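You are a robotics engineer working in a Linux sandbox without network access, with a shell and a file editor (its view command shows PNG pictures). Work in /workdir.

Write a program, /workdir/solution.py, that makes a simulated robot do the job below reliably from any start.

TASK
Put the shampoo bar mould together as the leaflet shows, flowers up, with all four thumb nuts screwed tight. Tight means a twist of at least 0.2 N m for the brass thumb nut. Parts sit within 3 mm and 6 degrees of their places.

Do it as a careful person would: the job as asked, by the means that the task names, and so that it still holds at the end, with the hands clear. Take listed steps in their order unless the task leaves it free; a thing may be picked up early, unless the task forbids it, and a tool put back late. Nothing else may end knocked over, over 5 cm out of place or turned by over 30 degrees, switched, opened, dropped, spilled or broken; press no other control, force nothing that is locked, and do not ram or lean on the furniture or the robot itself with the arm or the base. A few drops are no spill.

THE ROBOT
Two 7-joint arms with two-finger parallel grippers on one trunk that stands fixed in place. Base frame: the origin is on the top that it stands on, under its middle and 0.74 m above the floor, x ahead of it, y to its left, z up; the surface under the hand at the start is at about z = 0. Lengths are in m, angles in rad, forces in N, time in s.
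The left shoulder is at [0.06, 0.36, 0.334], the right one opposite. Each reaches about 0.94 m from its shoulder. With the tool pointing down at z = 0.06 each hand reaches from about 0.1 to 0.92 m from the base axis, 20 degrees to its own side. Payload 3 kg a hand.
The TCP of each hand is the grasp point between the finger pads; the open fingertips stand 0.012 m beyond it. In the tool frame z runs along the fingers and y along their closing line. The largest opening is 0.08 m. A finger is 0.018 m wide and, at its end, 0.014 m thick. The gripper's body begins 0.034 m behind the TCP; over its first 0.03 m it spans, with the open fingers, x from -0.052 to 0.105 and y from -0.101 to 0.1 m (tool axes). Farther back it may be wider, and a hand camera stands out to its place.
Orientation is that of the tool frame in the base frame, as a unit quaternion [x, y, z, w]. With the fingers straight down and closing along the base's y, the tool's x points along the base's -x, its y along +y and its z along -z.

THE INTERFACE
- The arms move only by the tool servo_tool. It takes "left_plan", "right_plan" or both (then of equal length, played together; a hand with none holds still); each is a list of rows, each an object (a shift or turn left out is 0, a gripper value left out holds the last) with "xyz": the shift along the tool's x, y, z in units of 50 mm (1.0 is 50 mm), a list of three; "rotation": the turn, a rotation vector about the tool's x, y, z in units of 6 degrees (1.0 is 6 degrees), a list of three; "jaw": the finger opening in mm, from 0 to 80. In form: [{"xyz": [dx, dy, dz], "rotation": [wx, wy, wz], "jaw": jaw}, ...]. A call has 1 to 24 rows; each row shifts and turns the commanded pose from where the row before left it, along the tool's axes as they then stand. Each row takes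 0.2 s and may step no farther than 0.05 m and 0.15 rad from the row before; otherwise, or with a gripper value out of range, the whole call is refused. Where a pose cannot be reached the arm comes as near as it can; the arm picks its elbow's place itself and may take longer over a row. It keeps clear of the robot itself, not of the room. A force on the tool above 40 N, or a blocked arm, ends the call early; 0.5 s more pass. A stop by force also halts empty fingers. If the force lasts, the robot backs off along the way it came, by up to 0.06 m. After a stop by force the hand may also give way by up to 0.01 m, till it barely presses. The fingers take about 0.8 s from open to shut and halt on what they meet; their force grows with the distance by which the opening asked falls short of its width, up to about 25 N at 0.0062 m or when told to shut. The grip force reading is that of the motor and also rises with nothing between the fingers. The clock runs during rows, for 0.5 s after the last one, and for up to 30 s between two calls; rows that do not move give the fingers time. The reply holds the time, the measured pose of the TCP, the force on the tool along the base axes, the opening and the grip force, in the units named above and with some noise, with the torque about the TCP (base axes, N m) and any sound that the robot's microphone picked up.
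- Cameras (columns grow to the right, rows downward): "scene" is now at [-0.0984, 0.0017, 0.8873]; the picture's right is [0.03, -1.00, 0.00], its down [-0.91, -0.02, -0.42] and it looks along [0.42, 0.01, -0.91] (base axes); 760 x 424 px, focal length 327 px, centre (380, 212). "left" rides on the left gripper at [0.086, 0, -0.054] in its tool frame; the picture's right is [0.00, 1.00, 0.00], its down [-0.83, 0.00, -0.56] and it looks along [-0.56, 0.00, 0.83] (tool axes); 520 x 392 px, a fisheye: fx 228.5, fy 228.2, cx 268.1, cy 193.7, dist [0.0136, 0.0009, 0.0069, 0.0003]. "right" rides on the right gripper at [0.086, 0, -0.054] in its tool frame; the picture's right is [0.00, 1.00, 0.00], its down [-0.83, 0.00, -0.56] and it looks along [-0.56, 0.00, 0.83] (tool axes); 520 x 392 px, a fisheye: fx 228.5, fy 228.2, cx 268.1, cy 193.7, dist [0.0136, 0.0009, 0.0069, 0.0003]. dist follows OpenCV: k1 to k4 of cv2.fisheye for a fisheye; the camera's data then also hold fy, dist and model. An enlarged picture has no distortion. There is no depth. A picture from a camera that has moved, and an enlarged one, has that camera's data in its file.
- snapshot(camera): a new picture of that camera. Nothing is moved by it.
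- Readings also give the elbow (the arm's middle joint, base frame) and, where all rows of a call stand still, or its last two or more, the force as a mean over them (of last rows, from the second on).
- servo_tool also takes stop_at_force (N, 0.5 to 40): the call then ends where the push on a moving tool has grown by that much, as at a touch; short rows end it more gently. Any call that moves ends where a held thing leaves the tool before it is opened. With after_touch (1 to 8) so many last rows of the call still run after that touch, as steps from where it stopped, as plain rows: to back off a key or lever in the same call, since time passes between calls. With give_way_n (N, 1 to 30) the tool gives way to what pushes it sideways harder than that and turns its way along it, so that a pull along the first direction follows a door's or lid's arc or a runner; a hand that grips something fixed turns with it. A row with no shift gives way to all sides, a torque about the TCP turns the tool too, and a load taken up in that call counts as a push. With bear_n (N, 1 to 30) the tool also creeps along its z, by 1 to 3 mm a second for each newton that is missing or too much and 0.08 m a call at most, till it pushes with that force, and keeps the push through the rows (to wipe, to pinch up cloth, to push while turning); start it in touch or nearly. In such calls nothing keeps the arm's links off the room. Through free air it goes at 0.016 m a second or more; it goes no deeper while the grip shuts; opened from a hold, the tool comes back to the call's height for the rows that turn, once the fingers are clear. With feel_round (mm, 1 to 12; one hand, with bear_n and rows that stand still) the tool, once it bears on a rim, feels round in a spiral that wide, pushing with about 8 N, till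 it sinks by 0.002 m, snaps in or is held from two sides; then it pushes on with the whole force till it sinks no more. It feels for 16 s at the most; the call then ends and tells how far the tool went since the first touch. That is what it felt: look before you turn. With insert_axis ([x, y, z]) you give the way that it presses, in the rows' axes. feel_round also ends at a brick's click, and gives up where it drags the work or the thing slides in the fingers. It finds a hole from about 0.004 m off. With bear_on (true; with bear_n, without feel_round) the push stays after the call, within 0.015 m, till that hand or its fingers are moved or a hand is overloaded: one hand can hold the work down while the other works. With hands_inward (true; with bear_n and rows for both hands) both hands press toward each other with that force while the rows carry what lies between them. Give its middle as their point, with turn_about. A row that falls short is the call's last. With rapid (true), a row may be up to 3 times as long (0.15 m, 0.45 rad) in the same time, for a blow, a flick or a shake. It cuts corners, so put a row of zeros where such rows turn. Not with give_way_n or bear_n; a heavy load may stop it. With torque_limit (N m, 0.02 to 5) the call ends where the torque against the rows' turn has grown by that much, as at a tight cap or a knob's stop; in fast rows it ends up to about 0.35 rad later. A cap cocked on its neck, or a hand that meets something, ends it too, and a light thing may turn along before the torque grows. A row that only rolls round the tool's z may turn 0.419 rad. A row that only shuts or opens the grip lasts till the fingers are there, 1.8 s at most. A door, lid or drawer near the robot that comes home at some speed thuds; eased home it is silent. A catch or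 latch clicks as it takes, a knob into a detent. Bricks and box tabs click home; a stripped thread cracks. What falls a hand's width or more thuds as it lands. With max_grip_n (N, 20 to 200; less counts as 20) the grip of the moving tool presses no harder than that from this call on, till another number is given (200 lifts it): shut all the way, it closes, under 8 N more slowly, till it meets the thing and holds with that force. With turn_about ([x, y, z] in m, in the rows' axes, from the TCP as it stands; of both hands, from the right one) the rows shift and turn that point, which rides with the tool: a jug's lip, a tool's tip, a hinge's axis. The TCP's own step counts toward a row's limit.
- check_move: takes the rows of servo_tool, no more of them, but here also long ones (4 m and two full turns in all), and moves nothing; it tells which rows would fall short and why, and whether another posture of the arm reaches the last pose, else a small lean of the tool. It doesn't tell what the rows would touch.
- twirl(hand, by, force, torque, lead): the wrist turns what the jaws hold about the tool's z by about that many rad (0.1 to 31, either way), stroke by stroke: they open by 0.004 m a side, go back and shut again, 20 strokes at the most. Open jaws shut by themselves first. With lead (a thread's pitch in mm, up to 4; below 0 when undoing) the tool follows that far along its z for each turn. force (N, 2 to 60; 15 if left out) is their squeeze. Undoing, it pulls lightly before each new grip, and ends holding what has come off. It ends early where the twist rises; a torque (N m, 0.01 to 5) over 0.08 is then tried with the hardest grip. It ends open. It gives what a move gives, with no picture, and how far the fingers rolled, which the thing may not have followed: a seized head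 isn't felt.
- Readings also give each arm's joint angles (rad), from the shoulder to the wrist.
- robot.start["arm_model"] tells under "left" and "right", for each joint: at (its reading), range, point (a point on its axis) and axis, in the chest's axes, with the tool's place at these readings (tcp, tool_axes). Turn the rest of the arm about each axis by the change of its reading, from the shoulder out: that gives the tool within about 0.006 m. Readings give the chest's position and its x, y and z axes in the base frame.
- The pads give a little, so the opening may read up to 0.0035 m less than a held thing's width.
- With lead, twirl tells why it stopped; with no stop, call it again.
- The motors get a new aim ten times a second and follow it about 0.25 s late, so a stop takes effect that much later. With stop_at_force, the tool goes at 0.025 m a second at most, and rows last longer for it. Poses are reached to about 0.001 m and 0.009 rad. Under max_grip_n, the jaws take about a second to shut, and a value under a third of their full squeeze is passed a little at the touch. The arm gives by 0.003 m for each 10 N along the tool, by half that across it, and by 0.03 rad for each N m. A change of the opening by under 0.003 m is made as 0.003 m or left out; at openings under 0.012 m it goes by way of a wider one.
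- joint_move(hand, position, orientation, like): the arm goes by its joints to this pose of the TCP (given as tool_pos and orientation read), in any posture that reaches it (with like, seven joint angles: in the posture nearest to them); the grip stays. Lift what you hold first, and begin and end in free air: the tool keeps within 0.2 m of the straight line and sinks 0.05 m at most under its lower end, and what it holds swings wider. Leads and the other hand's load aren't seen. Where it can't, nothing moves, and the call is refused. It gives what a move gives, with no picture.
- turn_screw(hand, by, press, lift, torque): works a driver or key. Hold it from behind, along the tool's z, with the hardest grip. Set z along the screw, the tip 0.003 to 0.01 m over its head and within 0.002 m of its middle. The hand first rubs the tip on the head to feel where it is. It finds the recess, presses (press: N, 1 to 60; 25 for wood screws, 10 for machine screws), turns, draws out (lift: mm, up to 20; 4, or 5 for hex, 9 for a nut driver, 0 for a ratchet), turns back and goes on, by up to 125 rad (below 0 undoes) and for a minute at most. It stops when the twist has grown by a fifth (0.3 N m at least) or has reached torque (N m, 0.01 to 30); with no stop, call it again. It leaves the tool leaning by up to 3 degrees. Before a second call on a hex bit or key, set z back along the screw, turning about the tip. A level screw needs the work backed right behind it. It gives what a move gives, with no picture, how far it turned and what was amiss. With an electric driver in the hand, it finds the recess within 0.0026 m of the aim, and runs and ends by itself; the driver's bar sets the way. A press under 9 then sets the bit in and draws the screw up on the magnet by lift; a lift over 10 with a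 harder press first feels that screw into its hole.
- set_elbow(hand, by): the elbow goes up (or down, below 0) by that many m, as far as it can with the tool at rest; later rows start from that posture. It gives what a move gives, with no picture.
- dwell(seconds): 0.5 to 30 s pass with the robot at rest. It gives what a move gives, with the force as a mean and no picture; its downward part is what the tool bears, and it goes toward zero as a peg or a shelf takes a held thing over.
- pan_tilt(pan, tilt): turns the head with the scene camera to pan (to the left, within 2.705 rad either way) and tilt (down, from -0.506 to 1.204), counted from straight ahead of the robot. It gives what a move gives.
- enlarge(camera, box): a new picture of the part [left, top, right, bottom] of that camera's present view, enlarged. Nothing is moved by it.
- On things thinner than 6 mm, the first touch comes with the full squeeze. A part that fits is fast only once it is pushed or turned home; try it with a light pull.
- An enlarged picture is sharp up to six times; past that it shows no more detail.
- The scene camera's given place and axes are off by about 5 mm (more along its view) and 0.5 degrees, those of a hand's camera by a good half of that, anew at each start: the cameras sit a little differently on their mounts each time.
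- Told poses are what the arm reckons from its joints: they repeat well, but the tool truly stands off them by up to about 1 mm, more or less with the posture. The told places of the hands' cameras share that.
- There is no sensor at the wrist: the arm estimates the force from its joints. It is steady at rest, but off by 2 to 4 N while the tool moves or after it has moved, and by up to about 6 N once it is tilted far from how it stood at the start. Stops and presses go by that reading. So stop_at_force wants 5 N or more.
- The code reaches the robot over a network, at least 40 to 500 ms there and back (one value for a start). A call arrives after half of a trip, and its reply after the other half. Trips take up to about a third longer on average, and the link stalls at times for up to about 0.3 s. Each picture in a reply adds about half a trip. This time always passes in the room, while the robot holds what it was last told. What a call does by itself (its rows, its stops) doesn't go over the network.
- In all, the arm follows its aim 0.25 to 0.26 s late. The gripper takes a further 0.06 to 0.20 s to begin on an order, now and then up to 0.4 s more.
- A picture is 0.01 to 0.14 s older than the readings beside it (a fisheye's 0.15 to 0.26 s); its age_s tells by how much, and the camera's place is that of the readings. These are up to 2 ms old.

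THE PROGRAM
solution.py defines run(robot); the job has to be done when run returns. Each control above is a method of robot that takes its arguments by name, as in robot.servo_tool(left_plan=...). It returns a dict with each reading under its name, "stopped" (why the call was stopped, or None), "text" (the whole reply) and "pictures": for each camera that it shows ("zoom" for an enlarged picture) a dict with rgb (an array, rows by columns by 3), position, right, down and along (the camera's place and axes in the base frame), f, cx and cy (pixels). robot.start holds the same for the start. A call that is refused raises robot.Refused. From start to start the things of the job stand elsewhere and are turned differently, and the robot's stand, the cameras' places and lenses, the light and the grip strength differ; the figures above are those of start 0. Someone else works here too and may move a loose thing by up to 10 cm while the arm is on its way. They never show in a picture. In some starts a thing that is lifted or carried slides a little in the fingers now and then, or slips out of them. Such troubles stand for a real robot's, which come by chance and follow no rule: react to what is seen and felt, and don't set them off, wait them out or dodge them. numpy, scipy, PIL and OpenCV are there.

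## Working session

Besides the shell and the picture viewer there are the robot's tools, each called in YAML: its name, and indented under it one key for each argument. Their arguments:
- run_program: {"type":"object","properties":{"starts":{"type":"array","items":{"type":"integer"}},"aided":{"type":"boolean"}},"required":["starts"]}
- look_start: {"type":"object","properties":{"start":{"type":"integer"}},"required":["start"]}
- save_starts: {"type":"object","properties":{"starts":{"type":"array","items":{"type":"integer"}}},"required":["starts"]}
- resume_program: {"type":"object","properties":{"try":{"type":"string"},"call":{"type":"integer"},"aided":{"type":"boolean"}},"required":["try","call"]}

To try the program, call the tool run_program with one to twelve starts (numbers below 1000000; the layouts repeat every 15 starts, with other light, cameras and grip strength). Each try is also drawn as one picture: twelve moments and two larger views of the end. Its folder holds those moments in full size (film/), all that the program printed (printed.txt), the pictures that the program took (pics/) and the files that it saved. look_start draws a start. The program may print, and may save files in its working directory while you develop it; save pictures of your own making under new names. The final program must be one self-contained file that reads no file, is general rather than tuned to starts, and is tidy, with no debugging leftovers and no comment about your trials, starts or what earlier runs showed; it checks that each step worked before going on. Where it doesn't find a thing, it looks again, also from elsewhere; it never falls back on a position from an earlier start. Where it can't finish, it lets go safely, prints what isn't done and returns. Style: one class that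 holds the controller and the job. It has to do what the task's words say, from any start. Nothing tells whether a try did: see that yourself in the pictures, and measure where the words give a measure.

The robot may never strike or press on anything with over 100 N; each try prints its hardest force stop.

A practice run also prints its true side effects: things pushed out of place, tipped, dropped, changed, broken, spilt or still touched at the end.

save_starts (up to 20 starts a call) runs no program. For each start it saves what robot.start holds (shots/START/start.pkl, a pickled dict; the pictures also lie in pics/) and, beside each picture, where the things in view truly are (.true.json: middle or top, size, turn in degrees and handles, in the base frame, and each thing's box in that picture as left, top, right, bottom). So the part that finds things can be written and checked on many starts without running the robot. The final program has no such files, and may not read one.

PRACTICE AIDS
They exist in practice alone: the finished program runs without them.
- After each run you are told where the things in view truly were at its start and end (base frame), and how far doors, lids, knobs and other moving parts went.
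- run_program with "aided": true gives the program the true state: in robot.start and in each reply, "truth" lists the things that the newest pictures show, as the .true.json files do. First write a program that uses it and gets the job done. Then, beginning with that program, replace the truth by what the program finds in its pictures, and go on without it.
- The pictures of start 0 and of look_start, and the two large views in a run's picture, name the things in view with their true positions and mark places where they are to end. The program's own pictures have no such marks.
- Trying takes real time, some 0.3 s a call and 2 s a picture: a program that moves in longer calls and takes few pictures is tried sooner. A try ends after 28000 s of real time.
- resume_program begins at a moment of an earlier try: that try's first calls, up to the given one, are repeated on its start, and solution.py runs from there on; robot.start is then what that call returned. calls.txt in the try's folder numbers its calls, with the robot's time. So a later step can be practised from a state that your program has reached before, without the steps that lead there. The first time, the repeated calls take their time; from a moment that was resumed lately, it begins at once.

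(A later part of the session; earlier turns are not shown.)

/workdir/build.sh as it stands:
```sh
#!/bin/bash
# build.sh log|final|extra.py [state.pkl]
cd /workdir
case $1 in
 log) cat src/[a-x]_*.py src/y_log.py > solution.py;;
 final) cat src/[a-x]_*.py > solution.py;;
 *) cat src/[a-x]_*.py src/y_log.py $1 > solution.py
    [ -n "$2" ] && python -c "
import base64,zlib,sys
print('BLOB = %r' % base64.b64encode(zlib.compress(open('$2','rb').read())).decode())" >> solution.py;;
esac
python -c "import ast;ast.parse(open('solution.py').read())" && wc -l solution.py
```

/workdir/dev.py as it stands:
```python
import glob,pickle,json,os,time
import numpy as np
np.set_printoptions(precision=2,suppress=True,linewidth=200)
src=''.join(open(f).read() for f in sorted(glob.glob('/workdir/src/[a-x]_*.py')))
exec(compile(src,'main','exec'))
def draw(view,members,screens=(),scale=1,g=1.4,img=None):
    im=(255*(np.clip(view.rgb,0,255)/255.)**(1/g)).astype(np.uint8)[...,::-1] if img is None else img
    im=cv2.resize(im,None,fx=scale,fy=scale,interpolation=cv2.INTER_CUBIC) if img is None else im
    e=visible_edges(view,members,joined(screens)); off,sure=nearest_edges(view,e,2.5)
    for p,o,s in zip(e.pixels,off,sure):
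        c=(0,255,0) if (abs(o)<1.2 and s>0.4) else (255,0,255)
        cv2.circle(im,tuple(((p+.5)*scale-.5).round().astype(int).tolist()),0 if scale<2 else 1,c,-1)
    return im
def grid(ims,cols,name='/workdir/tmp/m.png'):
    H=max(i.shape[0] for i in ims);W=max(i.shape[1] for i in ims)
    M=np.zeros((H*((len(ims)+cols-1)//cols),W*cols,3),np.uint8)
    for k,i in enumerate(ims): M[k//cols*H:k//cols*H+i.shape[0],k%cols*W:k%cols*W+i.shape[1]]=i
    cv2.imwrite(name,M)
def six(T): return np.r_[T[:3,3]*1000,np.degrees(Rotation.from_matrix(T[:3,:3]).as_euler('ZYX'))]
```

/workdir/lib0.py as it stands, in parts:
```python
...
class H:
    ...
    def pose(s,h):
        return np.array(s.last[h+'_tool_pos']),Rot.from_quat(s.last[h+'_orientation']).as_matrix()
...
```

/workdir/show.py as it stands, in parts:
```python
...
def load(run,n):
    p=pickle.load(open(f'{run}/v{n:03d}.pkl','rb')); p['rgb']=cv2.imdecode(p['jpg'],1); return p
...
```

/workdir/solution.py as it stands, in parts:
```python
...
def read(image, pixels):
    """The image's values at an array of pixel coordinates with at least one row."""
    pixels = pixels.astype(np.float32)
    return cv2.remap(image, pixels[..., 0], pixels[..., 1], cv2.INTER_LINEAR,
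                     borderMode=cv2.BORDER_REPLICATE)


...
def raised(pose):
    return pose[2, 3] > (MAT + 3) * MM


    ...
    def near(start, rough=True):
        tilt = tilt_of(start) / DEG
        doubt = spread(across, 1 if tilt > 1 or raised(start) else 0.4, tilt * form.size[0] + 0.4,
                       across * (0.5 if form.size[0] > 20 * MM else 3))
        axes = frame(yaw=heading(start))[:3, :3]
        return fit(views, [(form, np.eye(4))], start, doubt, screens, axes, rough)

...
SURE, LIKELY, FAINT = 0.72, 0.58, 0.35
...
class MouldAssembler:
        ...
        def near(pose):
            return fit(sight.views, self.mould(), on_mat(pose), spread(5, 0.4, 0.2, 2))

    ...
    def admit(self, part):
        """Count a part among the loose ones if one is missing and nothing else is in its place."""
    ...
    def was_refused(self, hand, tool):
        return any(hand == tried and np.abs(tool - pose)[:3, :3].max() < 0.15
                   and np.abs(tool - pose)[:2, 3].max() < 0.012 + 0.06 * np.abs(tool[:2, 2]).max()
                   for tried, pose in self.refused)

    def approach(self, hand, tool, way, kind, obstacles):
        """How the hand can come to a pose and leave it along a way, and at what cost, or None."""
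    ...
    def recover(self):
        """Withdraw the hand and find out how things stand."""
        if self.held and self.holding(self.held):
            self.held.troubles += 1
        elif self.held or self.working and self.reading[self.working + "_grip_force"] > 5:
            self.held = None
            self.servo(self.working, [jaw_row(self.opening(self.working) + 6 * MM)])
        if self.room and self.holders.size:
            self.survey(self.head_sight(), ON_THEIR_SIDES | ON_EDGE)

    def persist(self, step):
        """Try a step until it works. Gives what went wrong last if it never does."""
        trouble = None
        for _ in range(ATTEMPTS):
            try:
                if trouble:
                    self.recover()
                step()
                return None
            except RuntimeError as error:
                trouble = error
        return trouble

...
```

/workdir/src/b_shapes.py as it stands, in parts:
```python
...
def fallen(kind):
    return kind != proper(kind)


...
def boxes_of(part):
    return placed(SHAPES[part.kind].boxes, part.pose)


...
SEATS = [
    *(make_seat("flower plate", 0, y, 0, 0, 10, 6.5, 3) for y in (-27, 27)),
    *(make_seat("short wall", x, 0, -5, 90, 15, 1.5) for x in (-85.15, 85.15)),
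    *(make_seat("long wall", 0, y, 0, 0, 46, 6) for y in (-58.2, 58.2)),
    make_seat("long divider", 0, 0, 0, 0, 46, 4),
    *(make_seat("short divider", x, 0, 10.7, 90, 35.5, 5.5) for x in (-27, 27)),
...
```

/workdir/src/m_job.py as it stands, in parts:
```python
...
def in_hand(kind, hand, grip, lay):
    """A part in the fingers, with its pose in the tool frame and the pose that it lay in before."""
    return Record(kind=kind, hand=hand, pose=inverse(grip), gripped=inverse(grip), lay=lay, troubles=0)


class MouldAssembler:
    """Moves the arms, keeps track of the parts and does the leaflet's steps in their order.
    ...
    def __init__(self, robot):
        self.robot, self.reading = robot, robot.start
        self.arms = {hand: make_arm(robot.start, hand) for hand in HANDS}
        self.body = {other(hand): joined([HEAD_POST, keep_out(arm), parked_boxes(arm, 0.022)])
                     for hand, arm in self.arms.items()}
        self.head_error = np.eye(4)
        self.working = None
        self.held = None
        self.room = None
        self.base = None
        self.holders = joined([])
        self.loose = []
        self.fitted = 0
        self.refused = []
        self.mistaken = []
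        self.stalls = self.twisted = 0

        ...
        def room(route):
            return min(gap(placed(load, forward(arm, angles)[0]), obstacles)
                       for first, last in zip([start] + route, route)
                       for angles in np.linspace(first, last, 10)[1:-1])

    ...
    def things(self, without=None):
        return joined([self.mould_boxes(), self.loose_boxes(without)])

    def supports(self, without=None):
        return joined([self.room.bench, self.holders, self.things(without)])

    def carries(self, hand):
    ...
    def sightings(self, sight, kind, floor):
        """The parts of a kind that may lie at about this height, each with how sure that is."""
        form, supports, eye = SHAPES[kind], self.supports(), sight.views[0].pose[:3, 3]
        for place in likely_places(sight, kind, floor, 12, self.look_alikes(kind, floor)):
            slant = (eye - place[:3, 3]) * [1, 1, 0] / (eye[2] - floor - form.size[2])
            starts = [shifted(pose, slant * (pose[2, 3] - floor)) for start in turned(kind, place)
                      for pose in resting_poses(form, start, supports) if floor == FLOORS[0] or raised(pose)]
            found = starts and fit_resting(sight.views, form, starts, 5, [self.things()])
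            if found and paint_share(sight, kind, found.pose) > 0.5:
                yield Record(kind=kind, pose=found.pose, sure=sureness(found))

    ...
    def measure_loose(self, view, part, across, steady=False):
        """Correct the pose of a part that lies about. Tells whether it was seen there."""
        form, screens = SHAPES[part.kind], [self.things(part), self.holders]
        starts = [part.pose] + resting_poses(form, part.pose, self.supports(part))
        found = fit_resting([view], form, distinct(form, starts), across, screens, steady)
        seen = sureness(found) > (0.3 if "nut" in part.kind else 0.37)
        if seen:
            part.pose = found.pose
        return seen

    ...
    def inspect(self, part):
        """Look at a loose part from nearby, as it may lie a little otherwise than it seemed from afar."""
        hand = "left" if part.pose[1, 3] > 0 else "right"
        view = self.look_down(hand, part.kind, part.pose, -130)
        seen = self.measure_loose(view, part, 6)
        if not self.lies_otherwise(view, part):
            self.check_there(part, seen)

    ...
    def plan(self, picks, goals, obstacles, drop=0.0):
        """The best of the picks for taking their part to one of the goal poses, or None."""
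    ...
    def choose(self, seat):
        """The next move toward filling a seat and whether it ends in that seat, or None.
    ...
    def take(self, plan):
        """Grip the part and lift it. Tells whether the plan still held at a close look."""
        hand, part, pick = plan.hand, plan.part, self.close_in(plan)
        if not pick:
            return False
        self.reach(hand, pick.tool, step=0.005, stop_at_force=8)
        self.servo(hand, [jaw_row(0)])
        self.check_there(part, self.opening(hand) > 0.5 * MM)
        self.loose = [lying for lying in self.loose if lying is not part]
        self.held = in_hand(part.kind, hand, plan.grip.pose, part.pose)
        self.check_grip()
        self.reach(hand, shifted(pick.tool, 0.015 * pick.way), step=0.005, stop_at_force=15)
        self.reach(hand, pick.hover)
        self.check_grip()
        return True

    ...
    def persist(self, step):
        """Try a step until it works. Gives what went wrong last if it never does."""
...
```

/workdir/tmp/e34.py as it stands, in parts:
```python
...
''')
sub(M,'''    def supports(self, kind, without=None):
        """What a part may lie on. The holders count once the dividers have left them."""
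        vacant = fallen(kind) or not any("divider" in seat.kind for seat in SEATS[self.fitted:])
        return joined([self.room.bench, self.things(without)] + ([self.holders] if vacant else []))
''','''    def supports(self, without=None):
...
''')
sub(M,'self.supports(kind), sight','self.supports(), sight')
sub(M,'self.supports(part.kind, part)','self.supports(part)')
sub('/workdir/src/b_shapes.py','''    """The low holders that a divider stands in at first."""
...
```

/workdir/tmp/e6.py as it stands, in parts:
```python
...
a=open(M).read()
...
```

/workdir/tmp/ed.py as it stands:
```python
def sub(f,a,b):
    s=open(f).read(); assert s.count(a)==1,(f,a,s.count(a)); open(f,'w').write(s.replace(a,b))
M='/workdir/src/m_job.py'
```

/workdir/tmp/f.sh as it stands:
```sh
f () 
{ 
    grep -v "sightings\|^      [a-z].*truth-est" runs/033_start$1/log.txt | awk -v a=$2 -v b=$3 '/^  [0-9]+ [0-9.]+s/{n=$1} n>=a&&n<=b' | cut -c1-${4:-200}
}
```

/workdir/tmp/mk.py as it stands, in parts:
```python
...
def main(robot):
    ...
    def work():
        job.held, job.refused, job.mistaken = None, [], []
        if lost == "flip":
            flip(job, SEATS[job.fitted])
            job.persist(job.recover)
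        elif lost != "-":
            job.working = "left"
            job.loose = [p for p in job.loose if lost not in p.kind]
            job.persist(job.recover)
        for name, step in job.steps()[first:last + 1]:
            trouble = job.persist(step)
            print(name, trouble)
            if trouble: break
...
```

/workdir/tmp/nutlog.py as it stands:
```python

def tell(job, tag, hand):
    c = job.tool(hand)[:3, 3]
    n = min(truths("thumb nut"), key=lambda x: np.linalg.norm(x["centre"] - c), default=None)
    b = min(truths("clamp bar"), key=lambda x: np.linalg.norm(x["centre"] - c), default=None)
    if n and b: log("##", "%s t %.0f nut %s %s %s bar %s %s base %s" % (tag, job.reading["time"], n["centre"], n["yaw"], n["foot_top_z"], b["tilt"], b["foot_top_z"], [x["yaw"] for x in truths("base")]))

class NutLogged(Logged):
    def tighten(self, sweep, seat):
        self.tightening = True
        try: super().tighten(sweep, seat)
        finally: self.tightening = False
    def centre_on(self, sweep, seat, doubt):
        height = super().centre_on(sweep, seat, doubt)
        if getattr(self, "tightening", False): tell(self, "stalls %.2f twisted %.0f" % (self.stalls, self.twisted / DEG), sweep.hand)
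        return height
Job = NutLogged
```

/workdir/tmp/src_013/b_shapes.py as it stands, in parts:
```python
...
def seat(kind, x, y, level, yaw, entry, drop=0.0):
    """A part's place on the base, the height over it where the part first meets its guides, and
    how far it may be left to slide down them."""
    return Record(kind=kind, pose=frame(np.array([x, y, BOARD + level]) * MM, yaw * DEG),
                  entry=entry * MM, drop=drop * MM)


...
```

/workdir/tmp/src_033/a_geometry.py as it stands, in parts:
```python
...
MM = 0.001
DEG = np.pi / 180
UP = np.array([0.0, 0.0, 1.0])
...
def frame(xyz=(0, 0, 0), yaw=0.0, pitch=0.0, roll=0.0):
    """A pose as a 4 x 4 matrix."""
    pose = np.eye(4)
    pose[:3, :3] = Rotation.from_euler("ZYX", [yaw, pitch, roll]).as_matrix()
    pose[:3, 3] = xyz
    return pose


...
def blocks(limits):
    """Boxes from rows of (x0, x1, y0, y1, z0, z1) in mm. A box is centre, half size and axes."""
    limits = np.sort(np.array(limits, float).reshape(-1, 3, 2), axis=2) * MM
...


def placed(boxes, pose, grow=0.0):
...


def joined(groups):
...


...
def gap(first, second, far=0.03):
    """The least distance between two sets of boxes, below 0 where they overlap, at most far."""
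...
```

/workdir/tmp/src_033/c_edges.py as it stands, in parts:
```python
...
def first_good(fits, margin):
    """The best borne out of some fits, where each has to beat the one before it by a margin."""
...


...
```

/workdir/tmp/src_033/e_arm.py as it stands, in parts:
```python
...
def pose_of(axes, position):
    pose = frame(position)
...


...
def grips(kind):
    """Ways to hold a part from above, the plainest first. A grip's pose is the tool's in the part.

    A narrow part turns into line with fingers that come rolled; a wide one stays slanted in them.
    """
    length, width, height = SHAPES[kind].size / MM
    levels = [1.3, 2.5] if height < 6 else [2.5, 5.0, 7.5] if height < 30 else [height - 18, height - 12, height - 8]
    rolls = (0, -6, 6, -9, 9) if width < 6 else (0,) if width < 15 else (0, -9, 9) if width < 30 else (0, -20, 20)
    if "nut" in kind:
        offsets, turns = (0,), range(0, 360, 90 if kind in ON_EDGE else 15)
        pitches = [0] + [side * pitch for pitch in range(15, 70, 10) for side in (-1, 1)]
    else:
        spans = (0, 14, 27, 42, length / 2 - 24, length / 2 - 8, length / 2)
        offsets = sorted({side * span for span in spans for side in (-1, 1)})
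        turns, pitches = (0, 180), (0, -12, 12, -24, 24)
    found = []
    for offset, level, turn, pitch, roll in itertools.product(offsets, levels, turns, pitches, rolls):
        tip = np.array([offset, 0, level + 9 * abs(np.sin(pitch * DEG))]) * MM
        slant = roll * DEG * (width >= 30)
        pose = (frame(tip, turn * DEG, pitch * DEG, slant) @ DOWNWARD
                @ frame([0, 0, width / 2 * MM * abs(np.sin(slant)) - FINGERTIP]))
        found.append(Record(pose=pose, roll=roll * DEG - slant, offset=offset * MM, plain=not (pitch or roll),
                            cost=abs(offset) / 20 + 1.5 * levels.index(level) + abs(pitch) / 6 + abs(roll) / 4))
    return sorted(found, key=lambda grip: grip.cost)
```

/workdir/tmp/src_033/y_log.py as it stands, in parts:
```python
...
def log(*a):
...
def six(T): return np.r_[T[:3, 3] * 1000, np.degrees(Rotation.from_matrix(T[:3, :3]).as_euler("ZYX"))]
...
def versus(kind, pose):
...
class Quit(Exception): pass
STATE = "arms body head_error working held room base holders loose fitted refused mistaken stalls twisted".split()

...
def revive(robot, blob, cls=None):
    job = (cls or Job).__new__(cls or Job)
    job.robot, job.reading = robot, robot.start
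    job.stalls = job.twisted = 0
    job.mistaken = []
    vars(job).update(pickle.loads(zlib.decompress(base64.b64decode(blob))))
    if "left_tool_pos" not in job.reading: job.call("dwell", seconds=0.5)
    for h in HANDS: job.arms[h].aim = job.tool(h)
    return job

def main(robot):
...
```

```bash
cd /workdir; cat > tmp/e35.py <<'E'
from ed import *
sub(M,'''    def supports(self, without=None):
        return joined([self.room.bench, self.holders, self.things(without)])
''','''    def supports(self, kind, without=None):
        """What a part may lie on. For an upright one, a holder counts once its divider has left it."""
        return joined([self.room.bench, self.things(without), self.holders if fallen(kind) else self.vacated])
''')
sub(M,'self.supports(), sight','self.supports(kind), sight')
sub(M,'self.supports(part)','self.supports(part.kind, part)')
sub(M,'''        self.holders = joined([])
''','''        self.holders = self.vacated = joined([])
''')
sub(M,'''        self.held = in_hand(part.kind, hand, plan.grip.pose, part.pose)
''','''        self.vacated = joined([self.vacated] + [cheek for cheek in self.holders
                                                if gap(cheek[None], boxes_of(part)) < 8 * MM])
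        self.held = in_hand(part.kind, hand, plan.grip.pose, part.pose)
''')
sub('/workdir/src/y_log.py','base holders loose','base holders vacated loose')
sub('/workdir/src/y_log.py','''    job.mistaken = []
    vars(job).update(pickle.loads(zlib.decompress(base64.b64decode(blob))))
''','''    job.mistaken = []
    vars(job).update(pickle.loads(zlib.decompress(base64.b64decode(blob))))
    if not hasattr(job, "vacated"):
        job.holders = joined(placed(blocks([(-8, 8, 2.5 * s, 9 * s, 0, 12) for s in (-1, 1)]), pose_of(b[6:].reshape(3, 3).T, b[:3] - 0.005 * UP)) for b in job.holders)
        job.vacated = job.holders[[gap(c[None], joined(boxes_of(p) for p in job.loose if p.kind == "short divider")) > 0.008 for c in job.holders]]
''')
E
export PYTHONPATH=$PYTHONPATH:.:tmp OMP_NUM_THREADS=1; python tmp/e35.py; grep -n "MISHAP\|^DONE\|^TAKE" runs/033_start182/log.txt | cut -c1-150 | tail -14; sed -n 158,185p runs/033_start182/calls.txt
```

```text
261:DONE fill long wall fitted 5 call 139 t 239 real 156 s
262:TAKE long wall [318.2 279.5   7.6  -0.1  -0.6  -0.2] right grip [ 0.   0.  40.3  0.   0.   0. ] roll 0 cost 1.7 open 26/26 drop 0.0 goal [342.1 11
296:DONE fill long wall fitted 6 call 160 t 273 real 140 s
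297:TAKE long divider [444.3 110.2   8.2  90.   -0.2  -0.6] right grip [ 0.   0.  49.8  0.   0.   0. ] roll 6 cost 7.1 open 18/18 drop 0.0 goal [283.7
311:MISHAP the hand was held up on its way [([0.443, 0.11, 0.031], -90.0, 0)]
359:MISHAP no long divider is found that can be taken [([0.447, 0.108, 0.043], -90.0, 0)]
408:MISHAP no long divider is found that can be taken [([0.447, 0.108, 0.043], -90.0, 0)]
449:MISHAP no long divider is found that can be taken [([0.447, 0.108, 0.043], -90.0, 0)]
490:MISHAP no long divider is found that can be taken [([0.447, 0.108, 0.043], -90.0, 0)]
535:MISHAP no long divider is found that can be taken [([0.447, 0.108, 0.043], -90.0, 0)]
577:MISHAP no long divider is found that can be taken [([0.447, 0.108, 0.043], -90.0, 0)]
615:MISHAP no long divider is found that can be taken [([0.447, 0.108, 0.043], -90.0, 0)]
616:DONE fill long divider fitted 6 call 209 t 294 real 385 s
617:DONE clear_away  fitted 6 call 209 t 294 real 0 s
158 271.2 s servo_tool
159 272.8 s servo_tool
160 273.1 s snapshot
161 275.3 s servo_tool
162 276.7 s joint_move
163 278.3 s servo_tool
164 278.6 s snapshot
165 280.4 s servo_tool
166 280.8 s snapshot
167 282.9 s servo_tool
168 284.1 s servo_tool
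169 285.4 s servo_tool
170 286.6 s servo_tool
171 288.0 s servo_tool
172 289.2 s servo_tool
173 291.1 s joint_move
174 293.5 s joint_move
175 293.8 s snapshot
176 294.2 s enlarge
177 294.7 s enlarge
178 295.2 s enlarge
179 295.7 s enlarge
180 305.4 s snapshot
181 305.9 s enlarge
182 306.3 s enlarge
183 306.8 s enlarge
184 307.3 s enlarge
185 317.1 s snapshot
```

```bash
cd /workdir; . tmp/f.sh; f 182 160 174 230; python tmp/mk.py 033_start182,160,172,7,8,"long div"
```

```text
  161 275.3s servo r [341.6 109.9 211.6  89.8  -0.2   0. ] w 25.9 F [-0.9  0.6 -2.4] T [0.06, -0.26, -0.02]  
  162 276.7s joint r [437.  110.1 209.9  89.8  -0.   -6.6] w 25.9 F [-1.9  1.4 -0.5] T [-0.13, -0.34, 0.11]  
  163 278.3s servo r [437.4 110.2 118.1  89.8  -0.   -6.6] w 25.9 F [-0.4  1.5 -0.2] T [-0.11, -0.29, -0.08]  
    fit#152 v51 measure_loose long divider [445.1 110.4   8.1  89.9  -0.2  -0.6] d [ 0.2 -0.8 -0.1 -0.  -0.  -0.1] sup 0.91 sure 0.86 n 102 truth-est [-1.8 -0.3 -0. ] yaw 0.1 tilt 0
  165 280.4s servo r [442.  110.5  83.   89.8  -0.   -6.6] w 17.9 F [-0.6  0.8 -0.2] T [-0.05, -0.14, -0.01]  
    fit#153 v52 measure_loose long divider [444.5 110.3   8.1  89.9  -0.1  -0.5] d [-0.   0.5 -0.   0.1  0.1  0.1] sup 0.92 sure 0.84 n 111 truth-est [-1.3 -0.3 -0. ] yaw 0.1 tilt 0
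    fit#154 v52 measure_loose long divider [444.5 110.3   8.1  89.9  -0.1  -0.5] d [-0.   0.5 -0.   0.1  0.1  0.1] sup 0.92 sure 0.84 n 111 truth-est [-1.3 -0.3 -0. ] yaw 0.1 tilt 0
  167 282.9s servo r [444.2 110.6  57.6  89.8  -0.   -6.6] w 17.9 F [ 0.   1.  -0.1] T [-0.02, -0.16, 0.16] {'stop_at_force': 8} 
  168 284.1s servo r [442.  110.8  57.6  90.2   0.1  -6.1] w 3.4 F [-3.8  0.4  0.7] T [-0.04, 0.14, 0.11]  
  169 285.4s servo r [443.  110.6  73.4  89.9  -0.   -6.7] w 3.0 F [ 0.4  0.9 -2.6] T [-0.02, -0.12, 0.04] {'stop_at_force': 15} 
  170 286.6s servo r [436.9 110.4 117.9  89.9  -0.   -6.7] w 3.0 F [ 0.5  0.6 -2.2] T [-0.08, 0.0, -0.08]  
  171 288.0s servo r [437.6 110.1 211.   89.8  -0.1  -6.6] w 0.0 F [-0.1  0.1 -2.7] T [0.01, -0.33, -0.06]  STOP stopped in row 3 (right hand): the held thing left the tool; the commanded pose is now the measured one
      | heard: thud
MISHAP the hand was held up on its way [([0.443, 0.11, 0.031], -90.0, 0)]
  172 289.2s servo r [437.7 110.  210.9  89.9  -0.   -6.7] w 6.1 F [ 0.3 -0.3 -2.1] T [0.08, -0.14, -0.02]  
  173 291.1s joint r [329.7   0.5 300.9  69.4   0.1   0.1] w 6.1 F [ 0.4  0.8 -1.7] T [-0.12, 0.05, -0.13]  
  174 293.5s joint r [ 533.  -387.5  599.7    2.1    4.2    9.3] w 6.1 F [-0.5  0.8 -2. ] T [-0.01, -0.1, -0.15]  
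    fit#155 v53,54,55,56 find_base base [284.1 110.4   7.9 -90.2  -0.    0.1] d [ 0.4 -0.4 -0.3 -0.  -0.1 -0. ] sup 0.83 sure 0.79 n 2030 truth-est [-1.1 -0.4  0.2] yaw 0.2 tilt 0
SURVEY missing []
MISHAP no long divider is found that can be taken [([0.447, 0.108, 0.043], -90.0, 0)]
    fit#189 v57,58,59,60 find_base base [284.1 110.4   7.9 -90.2  -0.    0.1] d [-0.  -0.  -0.3 -0.  -0.1  0. ] sup 0.83 sure 0.79 n 2030 truth-est [-1.1 -0.4  0.2] yaw 0.2 tilt 0
SURVEY missing []
MISHAP no long divider is found that can be taken [([0.447, 0.108, 0.043], -90.0, 0)]
    fit#227 v61,62,63,64 find_base base [284.1 110.4   7.8 -90.2  -0.    0.1] d [ 0.   0.  -0.4 -0.  -0.1  0. ] sup 0.83 sure 0.79 n 2030 truth-est [-1.1 -0.4  0.2] yaw 0.2 tilt 0
SURVEY missing []
MISHAP no long divider is found that can be taken [([0.447, 0.108, 0.043], -90.0, 0)]
    fit#257 v65,66,67,68 find_base base [284.1 110.4   7.9 -90.2  -0.    0.1] d [-0.  -0.  -0.3 -0.  -0.1 -0. ] sup 0.83 sure 0.79 n 2045 truth-est [-1.1 -0.4  0.2] yaw 0.2 tilt 0
SURVEY missing []
MISHAP no long divider is found that can be taken [([0.447, 0.108, 0.043], -90.0, 0)]
    fit#287 v69,70,71,72 find_base base [284.1 110.4   7.9 -90.2  -0.    0.1] d [-0.  -0.  -0.3 -0.  -0.1  0. ] sup 0.83 sure 0.79 n 2029 truth-est [-1.1 -0.4  0.2] yaw 0.2 tilt 0
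SURVEY missing []
MISHAP no long divider is found that can be taken [([0.447, 0.108, 0.043], -90.0, 0)]
    fit#321 v73,74,75,76 find_base base [284.1 110.4   7.8 -90.2  -0.    0.1] d [ 0.   0.  -0.4 -0.  -0.1 -0. ] sup 0.83 sure 0.79 n 2045 truth-est [-1.1 -0.4  0.2] yaw 0.2 tilt 0
SURVEY missing []
MISHAP no long divider is found that can be taken [([0.447, 0.108, 0.043], -90.0, 0)]
    fit#352 v77,78,79,80 find_base base [284.1 110.4   7.9 -90.2  -0.    0.1] d [-0.  -0.  -0.3 -0.  -0.1  0. ] sup 0.83 sure 0.79 n 2030 truth-est [-1.1 -0.4  0.2] yaw 0.2 tilt 0
SURVEY missing []
MISHAP no long divider is found that can be taken [([0.447, 0.108, 0.043], -90.0, 0)]
DONE fill long divider fitted 6 call 209 t 294 real 385 s
DONE clear_away  fitted 6 call 209 t 294 real 0 s
2205 solution.py
```

```bash
cd /workdir; export PYTHONPATH=$PYTHONPATH:.:tmp OMP_NUM_THREADS=1; cat > tmp/t9.py <<'E'
from dev import *
st=pickle.load(open('shots/0/start.pkl','rb'))
job=MouldAssembler(Record(start=st)); vars(job).update(pickle.load(open('runs/033_start182/state160.pkl','rb')))
job.holders = joined(placed(blocks([(-8, 8, 2.5 * s, 9 * s, 0, 12) for s in (-1, 1)]), pose_of(b[6:].reshape(3, 3).T, b[:3] - 0.005 * UP)) for b in job.holders)
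p=next(p for p in job.loose if p.kind=='long divider'); print(p.pose[:3,3], job.room.leaflet[:, :3])
for x,z in ((447,20.2),(449,20.2),(452,20.2),(455,20.2),(447,8.2),(450,8.2),(453,8.2)):
    p.pose=frame([x*MM,0.108,z*MM],90*DEG); t=time.time()
    c=job.choose(SEATS[job.fitted])
    print(x,z,c and (c[1],c[0].hand,round(c[0].grip.roll/DEG),round(c[0].cost,1)),round(time.time()-t))
E
python tmp/t9.py
```

```text
[0.44 0.11 0.01] [[0.56 0.11 0.13]]
447 20.2 (True, 'right', 9, np.float64(4.5)) 1
449 20.2 (True, 'right', 9, np.float64(4.8)) 1
452 20.2 (True, 'right', 9, np.float64(6.2)) 1
455 20.2 (True, 'right', 9, np.float64(7.7)) 1
447 8.2 (True, 'right', 9, np.float64(8.0)) 1
450 8.2 (True, 'right', 9, np.float64(8.7)) 1
453 8.2 None 2
```

```bash
cd /workdir; export PYTHONPATH=$PYTHONPATH:.:tmp OMP_NUM_THREADS=1; python - <<'E'
from ed import *
sub('tmp/mk.py','''            job.persist(job.recover)
        for name''','''            job.persist(job.recover)
            if lost == "long div":
                for p in list(job.loose):
                    try:
                        job.inspect(p); log("INSPECTED", p.kind, six(p.pose), versus(p.kind, p.pose))
                    except RuntimeError as e: log("INSPECT FAILED", e)
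        for name''')
E
python tmp/mk.py 033_start182,160,172,7,8,"long div"
```

```text
2210 solution.py
```

resume_program:
  try: "033_start182"
  call: 172
  aided: true

```text
start 182: the program ran to its end; ended at 416 s after 69 calls; force stops 0; side effects: none; picture: runs/034_start182/film.png
truly, at the start (base frame, m): mould base middle [0.283, 0.11, 0.053], turned -90.0 degrees; flower plate middle [0.378, -0.07, 0.013], turned 0.0 degrees; short wall middle [0.318, 0.372, 0.034], turned 0.0 degrees; long wall middle [0.318, 0.28, 0.031], turned 0.0 degrees; short divider middle [0.378, -0.205, 0.026], turned 0.0 degrees; clamp bar middle [0.318, 0.468, 0.014], turned 0.0 degrees; flower plate middle [0.378, -0.148, 0.013], turned 0.0 degrees; short wall middle [0.318, 0.418, 0.034], turned 0.0 degrees; long wall middle [0.318, 0.326, 0.031], turned 0.0 degrees; short divider middle [0.378, -0.252, 0.026], turned 0.0 degrees; clamp bar middle [0.232, -0.133, 0.014], turned -83.0 degrees; long divider middle [0.443, 0.11, 0.031], turned -90.0 degrees; brass thumb nut middle [0.117, -0.011, 0.007], turned 167.0 degrees; brass thumb nut middle [0.111, -0.101, 0.007], turned -30.0 degrees; brass thumb nut middle [0.195, -0.315, 0.007], turned 115.0 degrees; brass thumb nut middle [0.248, -0.319, 0.007], turned -174.0 degrees
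truly, at the end (base frame, m): mould base middle [0.283, 0.11, 0.053], turned -90.0 degrees; flower plate middle [0.256, 0.11, 0.033], turned -90.0 degrees; short wall middle [0.283, 0.195, 0.049], turned 0.0 degrees; long wall middle [0.341, 0.11, 0.051], turned 90.0 degrees; short divider middle [0.283, 0.137, 0.056], turned 0.0 degrees; clamp bar middle [0.318, 0.468, 0.014], turned 0.0 degrees; flower plate middle [0.31, 0.11, 0.033], turned -90.0 degrees; short wall middle [0.283, 0.025, 0.049], turned 0.0 degrees; long wall middle [0.225, 0.11, 0.051], turned 90.0 degrees; short divider middle [0.378, -0.252, 0.026], turned 0.0 degrees; clamp bar middle [0.232, -0.133, 0.014], turned -83.0 degrees; long divider middle [0.283, 0.11, 0.051], turned -90.0 degrees; brass thumb nut middle [0.117, -0.011, 0.007], turned 167.0 degrees; brass thumb nut middle [0.111, -0.101, 0.007], turned -30.0 degrees; brass thumb nut middle [0.195, -0.315, 0.007], turned 115.0 degrees; brass thumb nut middle [0.248, -0.319, 0.007], turned -174.0 degrees
fit a long divider None
fit a short divider None
fitted 8 calls 69 views 25 time 415.8
```

```bash
cd /workdir; grep "INSPECT\|MISHAP\|^TAKE\|^DONE\|SURVEY\|^      [a-z].*truth-est\|STOP\|REFUSED" runs/034_start182/log.txt | cut -c1-200
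```

```text
SURVEY missing []
      thumb nut [117.4 -10.1   0.   -0.   -0.   -0. ] truth-est [-0.4 -0.9 -0. ] yaw -13.0 tilt 0
      thumb nut [ 111.7 -101.1    0.     0.    -0.    -0. ] truth-est [-0.7  0.1 -0. ] yaw -30.0 tilt 0
      thumb nut [ 194.5 -315.     0.     0.    -0.    -0. ] truth-est [ 0.5 -0.  -0. ] yaw -65.0 tilt 0
      thumb nut [ 248.  -318.9    0.    -0.    -0.    -0. ] truth-est [-0.  -0.1 -0. ] yaw 6.0 tilt 0
      clamp bar [ 231.7 -132.4    8.2   96.9   -0.    -0.2] truth-est [ 0.3 -0.6 -0.2] yaw 0.1 tilt 0
      clamp bar [319.4 468.3   8.1  -0.1  -0.2   0.2] truth-est [-1.4 -0.3 -0.1] yaw 0.1 tilt 0
      long divider [448.3 108.2  20.7  89.8  -0.1  -0.5] truth-est [-1.1 -0.2 -0.6] yaw 0.2 tilt 0
      short divider [ 378.1 -205.2    8.1   -0.1   -0.1   -0.5] truth-est [-0.1  0.1  0.4] yaw 0.1 tilt 0
      short divider [ 377.9 -252.2    8.2   -0.1   -0.2   -0.3] truth-est [0.2 0.1 0.3] yaw 0.1 tilt 0
DONE recover  fitted 6 call 7 t 294 real 43 s
INSPECTED thumb nut [117.1 -10.   -0.1   0.   -0.1   0. ] truth-est [-0.1 -1.   0.1] yaw -13.0 tilt 0
INSPECTED thumb nut [ 111.6 -100.6    0.    -0.    -0.    -0.1] truth-est [-0.6 -0.4 -0. ] yaw -30.0 tilt 0
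INSPECTED thumb nut [ 195.3 -315.3   -0.    -0.    -0.    -0.1] truth-est [-0.3  0.2  0. ] yaw -65.0 tilt 0
INSPECTED thumb nut [ 249.  -319.3   -0.1    0.    -0.1   -0.1] truth-est [-0.9  0.3  0.1] yaw 6.0 tilt 0
INSPECTED clamp bar [ 232.6 -132.3    7.6   96.9    0.1   -0.1] truth-est [-0.6 -0.7  0.4] yaw 0.1 tilt 0
INSPECTED clamp bar [317.5 468.    8.1   0.   -0.3   0. ] truth-est [ 0.5 -0.  -0.1] yaw -0.0 tilt 0
INSPECTED long divider [447.7 107.4  20.3  89.8   0.2  -0. ] truth-est [-0.7  0.5 -0.2] yaw 0.2 tilt 0
INSPECTED short divider [ 379.  -205.3    7.8   -0.2   -0.3   -0.3] truth-est [-0.8  0.2  0.7] yaw 0.2 tilt 0
INSPECTED short divider [ 379.3 -252.5    8.    -0.2   -0.4   -0.3] truth-est [-1.2  0.4  0.5] yaw 0.2 tilt 0
TAKE long divider [447.7 107.4  20.3  89.8   0.2  -0. ] right grip [ 0.   0.  45.8  0.   0.   0. ] roll 9 cost 4.5 open 18/18 drop 0.0 goal [284.1 110.4  27.3  89.8   0.   -0.1]
DONE fill long divider fitted 7 call 48 t 376 real 153 s
TAKE short divider [ 379.  -205.3    7.8   -0.2   -0.3   -0.3] right grip [ 27.   0.  35. 180.   0.   0.] roll 0 cost 3.8 open 18/18 drop 0.0 goal [284.  137.5  38.4  -0.2   0.1   0.1]
DONE fill short divider fitted 8 call 69 t 416 real 177 s
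```

```bash
cd /workdir; ./build.sh final; awk 'length>110{c++} length>120{print FILENAME": "FNR": "length} END{print c" lines >110"}' solution.py; python - <<'E'
import ast,re,collections
s=open('solution.py').read(); t=ast.parse(s)
defs=[n.name for n in ast.walk(t) if isinstance(n,(ast.FunctionDef,ast.ClassDef))]
for n in t.body:
    if isinstance(n,ast.Assign):
        for x in ast.walk(n.targets[0]):
            if isinstance(x,ast.Name): defs.append(x.id)
for d in defs:
    if len(re.findall(r'\b'+d+r'\b',s))<2: print('unused',d)
print([n.name for n in t.body if isinstance(n,ast.ClassDef)])
# unused locals / args
for f in ast.walk(t):
    if isinstance(f,ast.FunctionDef):
        st={x.id for x in ast.walk(f) if isinstance(x,ast.Name) and isinstance(x.ctx,ast.Store)}|{a.arg for a in f.args.args}
        ld={x.id for x in ast.walk(f) if isinstance(x,ast.Name) and isinstance(x.ctx,ast.Load)}
        u=st-ld-{'_','self'}
        if u: print(f.name,u)
print(re.findall(r'print\(.*',s)); print([l for l in s.split('\n') if re.search(r'truth|open\(|pickle|start \d|trial',l)])
print(collections.Counter(defs).most_common(6))
E
grep -n "^#\|  # " solution.py | grep -v -- "-----"; cat tmp/nutlog.py
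```

```text
2000 solution.py
10 lines >110
unused __init__
['MouldAssembler']
['print(f"Stopped, as {trouble}. Not done:", "; ".join(name for name, _ in steps[index:]))', 'print(f"The hands aren\'t clear, as {trouble}.")']
[]
[('near', 3), ('changed', 1), ('frame', 1), ('inverse', 1), ('apply', 1), ('shifted', 1)]
138:# A part's frame lies in the middle of its underside, x along its length and z up.
139:# An edge sample is a row of point, direction, the normals of its two faces, the ways across
140:# these faces, and the radius of a round side whose outline it stands for.
604:# A colour is log(red / green), log(blue / green) and log(green), each less that of the mat.

def tell(job, tag, hand):
    c = job.tool(hand)[:3, 3]
    n = min(truths("thumb nut"), key=lambda x: np.linalg.norm(x["centre"] - c), default=None)
    b = min(truths("clamp bar"), key=lambda x: np.linalg.norm(x["centre"] - c), default=None)
    if n and b: log("##", "%s t %.0f nut %s %s %s bar %s %s base %s" % (tag, job.reading["time"], n["centre"], n["yaw"], n["foot_top_z"], b["tilt"], b["foot_top_z"], [x["yaw"] for x in truths("base")]))

class NutLogged(Logged):
    def tighten(self, sweep, seat):
        self.tightening = True
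        try: super().tighten(sweep, seat)
        finally: self.tightening = False
    def centre_on(self, sweep, seat, doubt):
        height = super().centre_on(sweep, seat, doubt)
        if getattr(self, "tightening", False): tell(self, "stalls %.2f twisted %.0f" % (self.stalls, self.twisted / DEG), sweep.hand)
        return height
Job = NutLogged
```

```bash
cd /workdir; export PYTHONPATH=$PYTHONPATH:.:tmp OMP_NUM_THREADS=1; python - <<'E'
from ed import *
sub(M,'''        if self.room and self.holders.size:
''','''        if self.loose or self.fitted:
''')
sub(M,'''            except RuntimeError as error:
                trouble = error''','''            except (RuntimeError, ValueError) as error:
                trouble = error''')
E
./build.sh final; awk 'length>110{print FNR": "$0}' solution.py; cp -r src tmp/src_035
```

```text
2000 solution.py
509:         tries = np.vstack([seeds, seeds[0] + scans, tries + generator.normal(size=tries.shape) * doubt * width])
974:     levels = [1.3, 2.5] if height < 6 else [2.5, 5.0, 7.5] if height < 30 else [height - 18, height - 12, height - 8]
975:     rolls = (0, -6, 6, -9, 9) if width < 6 else (0,) if width < 15 else (0, -9, 9) if width < 30 else (0, -20, 20)
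990:                             cost=abs(offset) / 20 + 1.5 * levels.index(level) + abs(pitch) / 6 + abs(roll) / 4))
1317:                     if part.sure > (SURE if fallen(kind) or raised(part.pose) else LIKELY) and self.admit(part):
1371:             found = first_good([found, near(self.base, 2, 0.5, 0.5, 1), near(self.base, 8, 0.5, 0.5, 6)], 0.04)
1571:         """A move that sets the part down on a free spot, from where it can go to the seat, if one is given."""
1590:         groups = [[part] for part in parts if raised(part.pose)] + [[part for part in parts if not raised(part.pose)]]
1620:             ways = [None if self.was_refused(hand, tool) else self.approach(hand, tool, UP, seat.kind, obstacles)
1979:             return f"{'tighten' if tight else 'run down'} a thumb nut", functools.partial(self.screw, seat, tight)
```

```bash
cd /workdir; export PYTHONPATH=$PYTHONPATH:.:tmp OMP_NUM_THREADS=1; python - <<'E'
from ed import *
C='/workdir/src/c_edges.py'; A='/workdir/src/e_arm.py'
sub(C,'''        tries = np.vstack([seeds, seeds[0] + scans, tries + generator.normal(size=tries.shape) * doubt * width])
''','''        scatter = generator.normal(size=tries.shape) * doubt * width
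        tries = np.vstack([seeds, seeds[0] + scans, tries + scatter])
''')
sub(A,'''    levels = [1.3, 2.5] if height < 6 else [2.5, 5.0, 7.5] if height < 30 else [height - 18, height - 12, height - 8]
    rolls = (0, -6, 6, -9, 9) if width < 6 else (0,) if width < 15 else (0, -9, 9) if width < 30 else (0, -20, 20)
''','''    levels = ([1.3, 2.5] if height < 6 else [2.5, 5.0, 7.5] if height < 30
              else [height - 18, height - 12, height - 8])
    rolls = ((0, -6, 6, -9, 9) if width < 6 else (0,) if width < 15
             else (0, -9, 9) if width < 30 else (0, -20, 20))
''')
sub(A,'''        found.append(Record(pose=pose, roll=roll * DEG - slant, offset=offset * MM, plain=not (pitch or roll),
                            cost=abs(offset) / 20 + 1.5 * levels.index(level) + abs(pitch) / 6 + abs(roll) / 4))
''','''        cost = abs(offset) / 20 + 1.5 * levels.index(level) + abs(pitch) / 6 + abs(roll) / 4
        found.append(Record(pose=pose, roll=roll * DEG - slant, offset=offset * MM,
                            plain=not (pitch or roll), cost=cost))
''')
sub(M,'''                    if part.sure > (SURE if fallen(kind) or raised(part.pose) else LIKELY) and self.admit(part):
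''','''                    unusual = fallen(kind) or raised(part.pose)
                    if part.sure > (SURE if unusual else LIKELY) and self.admit(part):
''')
sub(M,'''            found = first_good([found, near(self.base, 2, 0.5, 0.5, 1), near(self.base, 8, 0.5, 0.5, 6)], 0.04)
''','''            wider = [near(self.base, 2, 0.5, 0.5, 1), near(self.base, 8, 0.5, 0.5, 6)]
            found = first_good([found] + wider, 0.04)
''')
sub(M,'''"""A move that sets the part down on a free spot, from where it can go to the seat, if one is given."""''','''"""A move to a free spot from where the part can go to the seat, if one is given, or None."""''')
sub(M,'''        groups = [[part] for part in parts if raised(part.pose)] + [[part for part in parts if not raised(part.pose)]]
''','''        groups = [[part] for part in parts if raised(part.pose)]
        groups.append([part for part in parts if not raised(part.pose)])
''')
sub(M,'''            ways = [None if self.was_refused(hand, tool) else self.approach(hand, tool, UP, seat.kind, obstacles)
''','''            ways = [None if self.was_refused(hand, tool)
                    else self.approach(hand, tool, UP, seat.kind, obstacles)
''')
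sub(M,'''            return f"{'tighten' if tight else 'run down'} a thumb nut", functools.partial(self.screw, seat, tight)
''','''            name = "tighten a thumb nut" if tight else "run down a thumb nut"
            return name, functools.partial(self.screw, seat, tight)
''')
E
./build.sh final; awk 'length>110{print FNR": "$0}' solution.py; rm -r tmp/src_035; cp -r src tmp/src_035; cat plantest.py | head -30; sed -i 's/^job.holders = .*$/&; job.vacated=job.holders/' tmp/t9.py; python tmp/t9.py
```

```text
2009 solution.py
# offline: survey from recorded tiles (runs/014), then plan the whole job
import sys
from show import *
C=pickle.load(open('tmp/colours.pkl','rb'))
NAMES = {"mould base": "base", "brass thumb nut": "thumb nut"}
def six(T): return np.r_[T[:3,3]*1000,np.degrees(Rotation.from_matrix(T[:3,:3]).as_euler('ZYX'))]
st=pickle.load(open('shots/0/start.pkl','rb'))
for n in sys.argv[1:]:
    job=MouldAssembler(Record(start=st)); T=time.time()
    run='runs/014_start'+n
    if not os.path.exists(run): run='runs/014_start106'
    views=[make_view(load(run,k)) for k in range(2,6)]
    for v in views: v.pose=inverse(C[run]['G'])@v.pose
    s=make_sight(views); job.room=find_room(s)
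    if run.endswith(n):
        job.find_base(s); job.find_parts(s,KINDS); truth=C[run]['truth']
        print(n,'missing',[k for k in KINDS if job.missing(k)],'err',max(min(np.linalg.norm(apply(p.pose,SHAPES[p.kind].middle)-t['centre'])*1000 for t in truth if NAMES.get(t['name'],t['name'])==p.kind) for p in job.loose).round(1),'%.1fs'%(time.time()-T))
    else:
        truth=json.load(open(f'shots/{n}/pics/000_scene.true.json'))['things']
        sh=frame((np.array(next(t['centre'] for t in truth if t['name']=='long divider'))-[0.493,0.11,0])*[1,1,0])
        r=job.room; r.mat.pose=sh@r.mat.pose; r.bench=placed(r.bench,sh); r.fixtures=placed(r.fixtures,sh)
    for t in truth:
        kind=NAMES.get(t['name'],t['name']); pose=frame([*t['centre'][:2],t['foot_top_z'][0]],t['yaw']*DEG*('nut' not in kind))
        if kind=='base': job.base=on_mat(pose)
        elif kind in KINDS:
            if t['tilt']>2: pose=min(resting_poses(SHAPES[kind],pose,job.room.bench),key=lambda p:abs(tilt_of(p)/DEG-t["tilt"]))
            job.admit(Record(kind=kind,pose=pose))
    job.holders=joined(holder_boxes(p) for p in job.loose if 'divider' in p.kind)
    out=[]; T=time.time(); worst=0
    for seat in SEATS:
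[0.44 0.11 0.01] [[0.56 0.11 0.13]]
447 20.2 (True, 'right', 9, np.float64(4.5)) 0
449 20.2 (True, 'right', 9, np.float64(4.8)) 0
452 20.2 (True, 'right', 9, np.float64(6.2)) 1
455 20.2 (True, 'right', 9, np.float64(7.7)) 1
447 8.2 (True, 'right', 9, np.float64(8.0)) 1
450 8.2 (True, 'right', 9, np.float64(8.7)) 1
453 8.2 None 2
```

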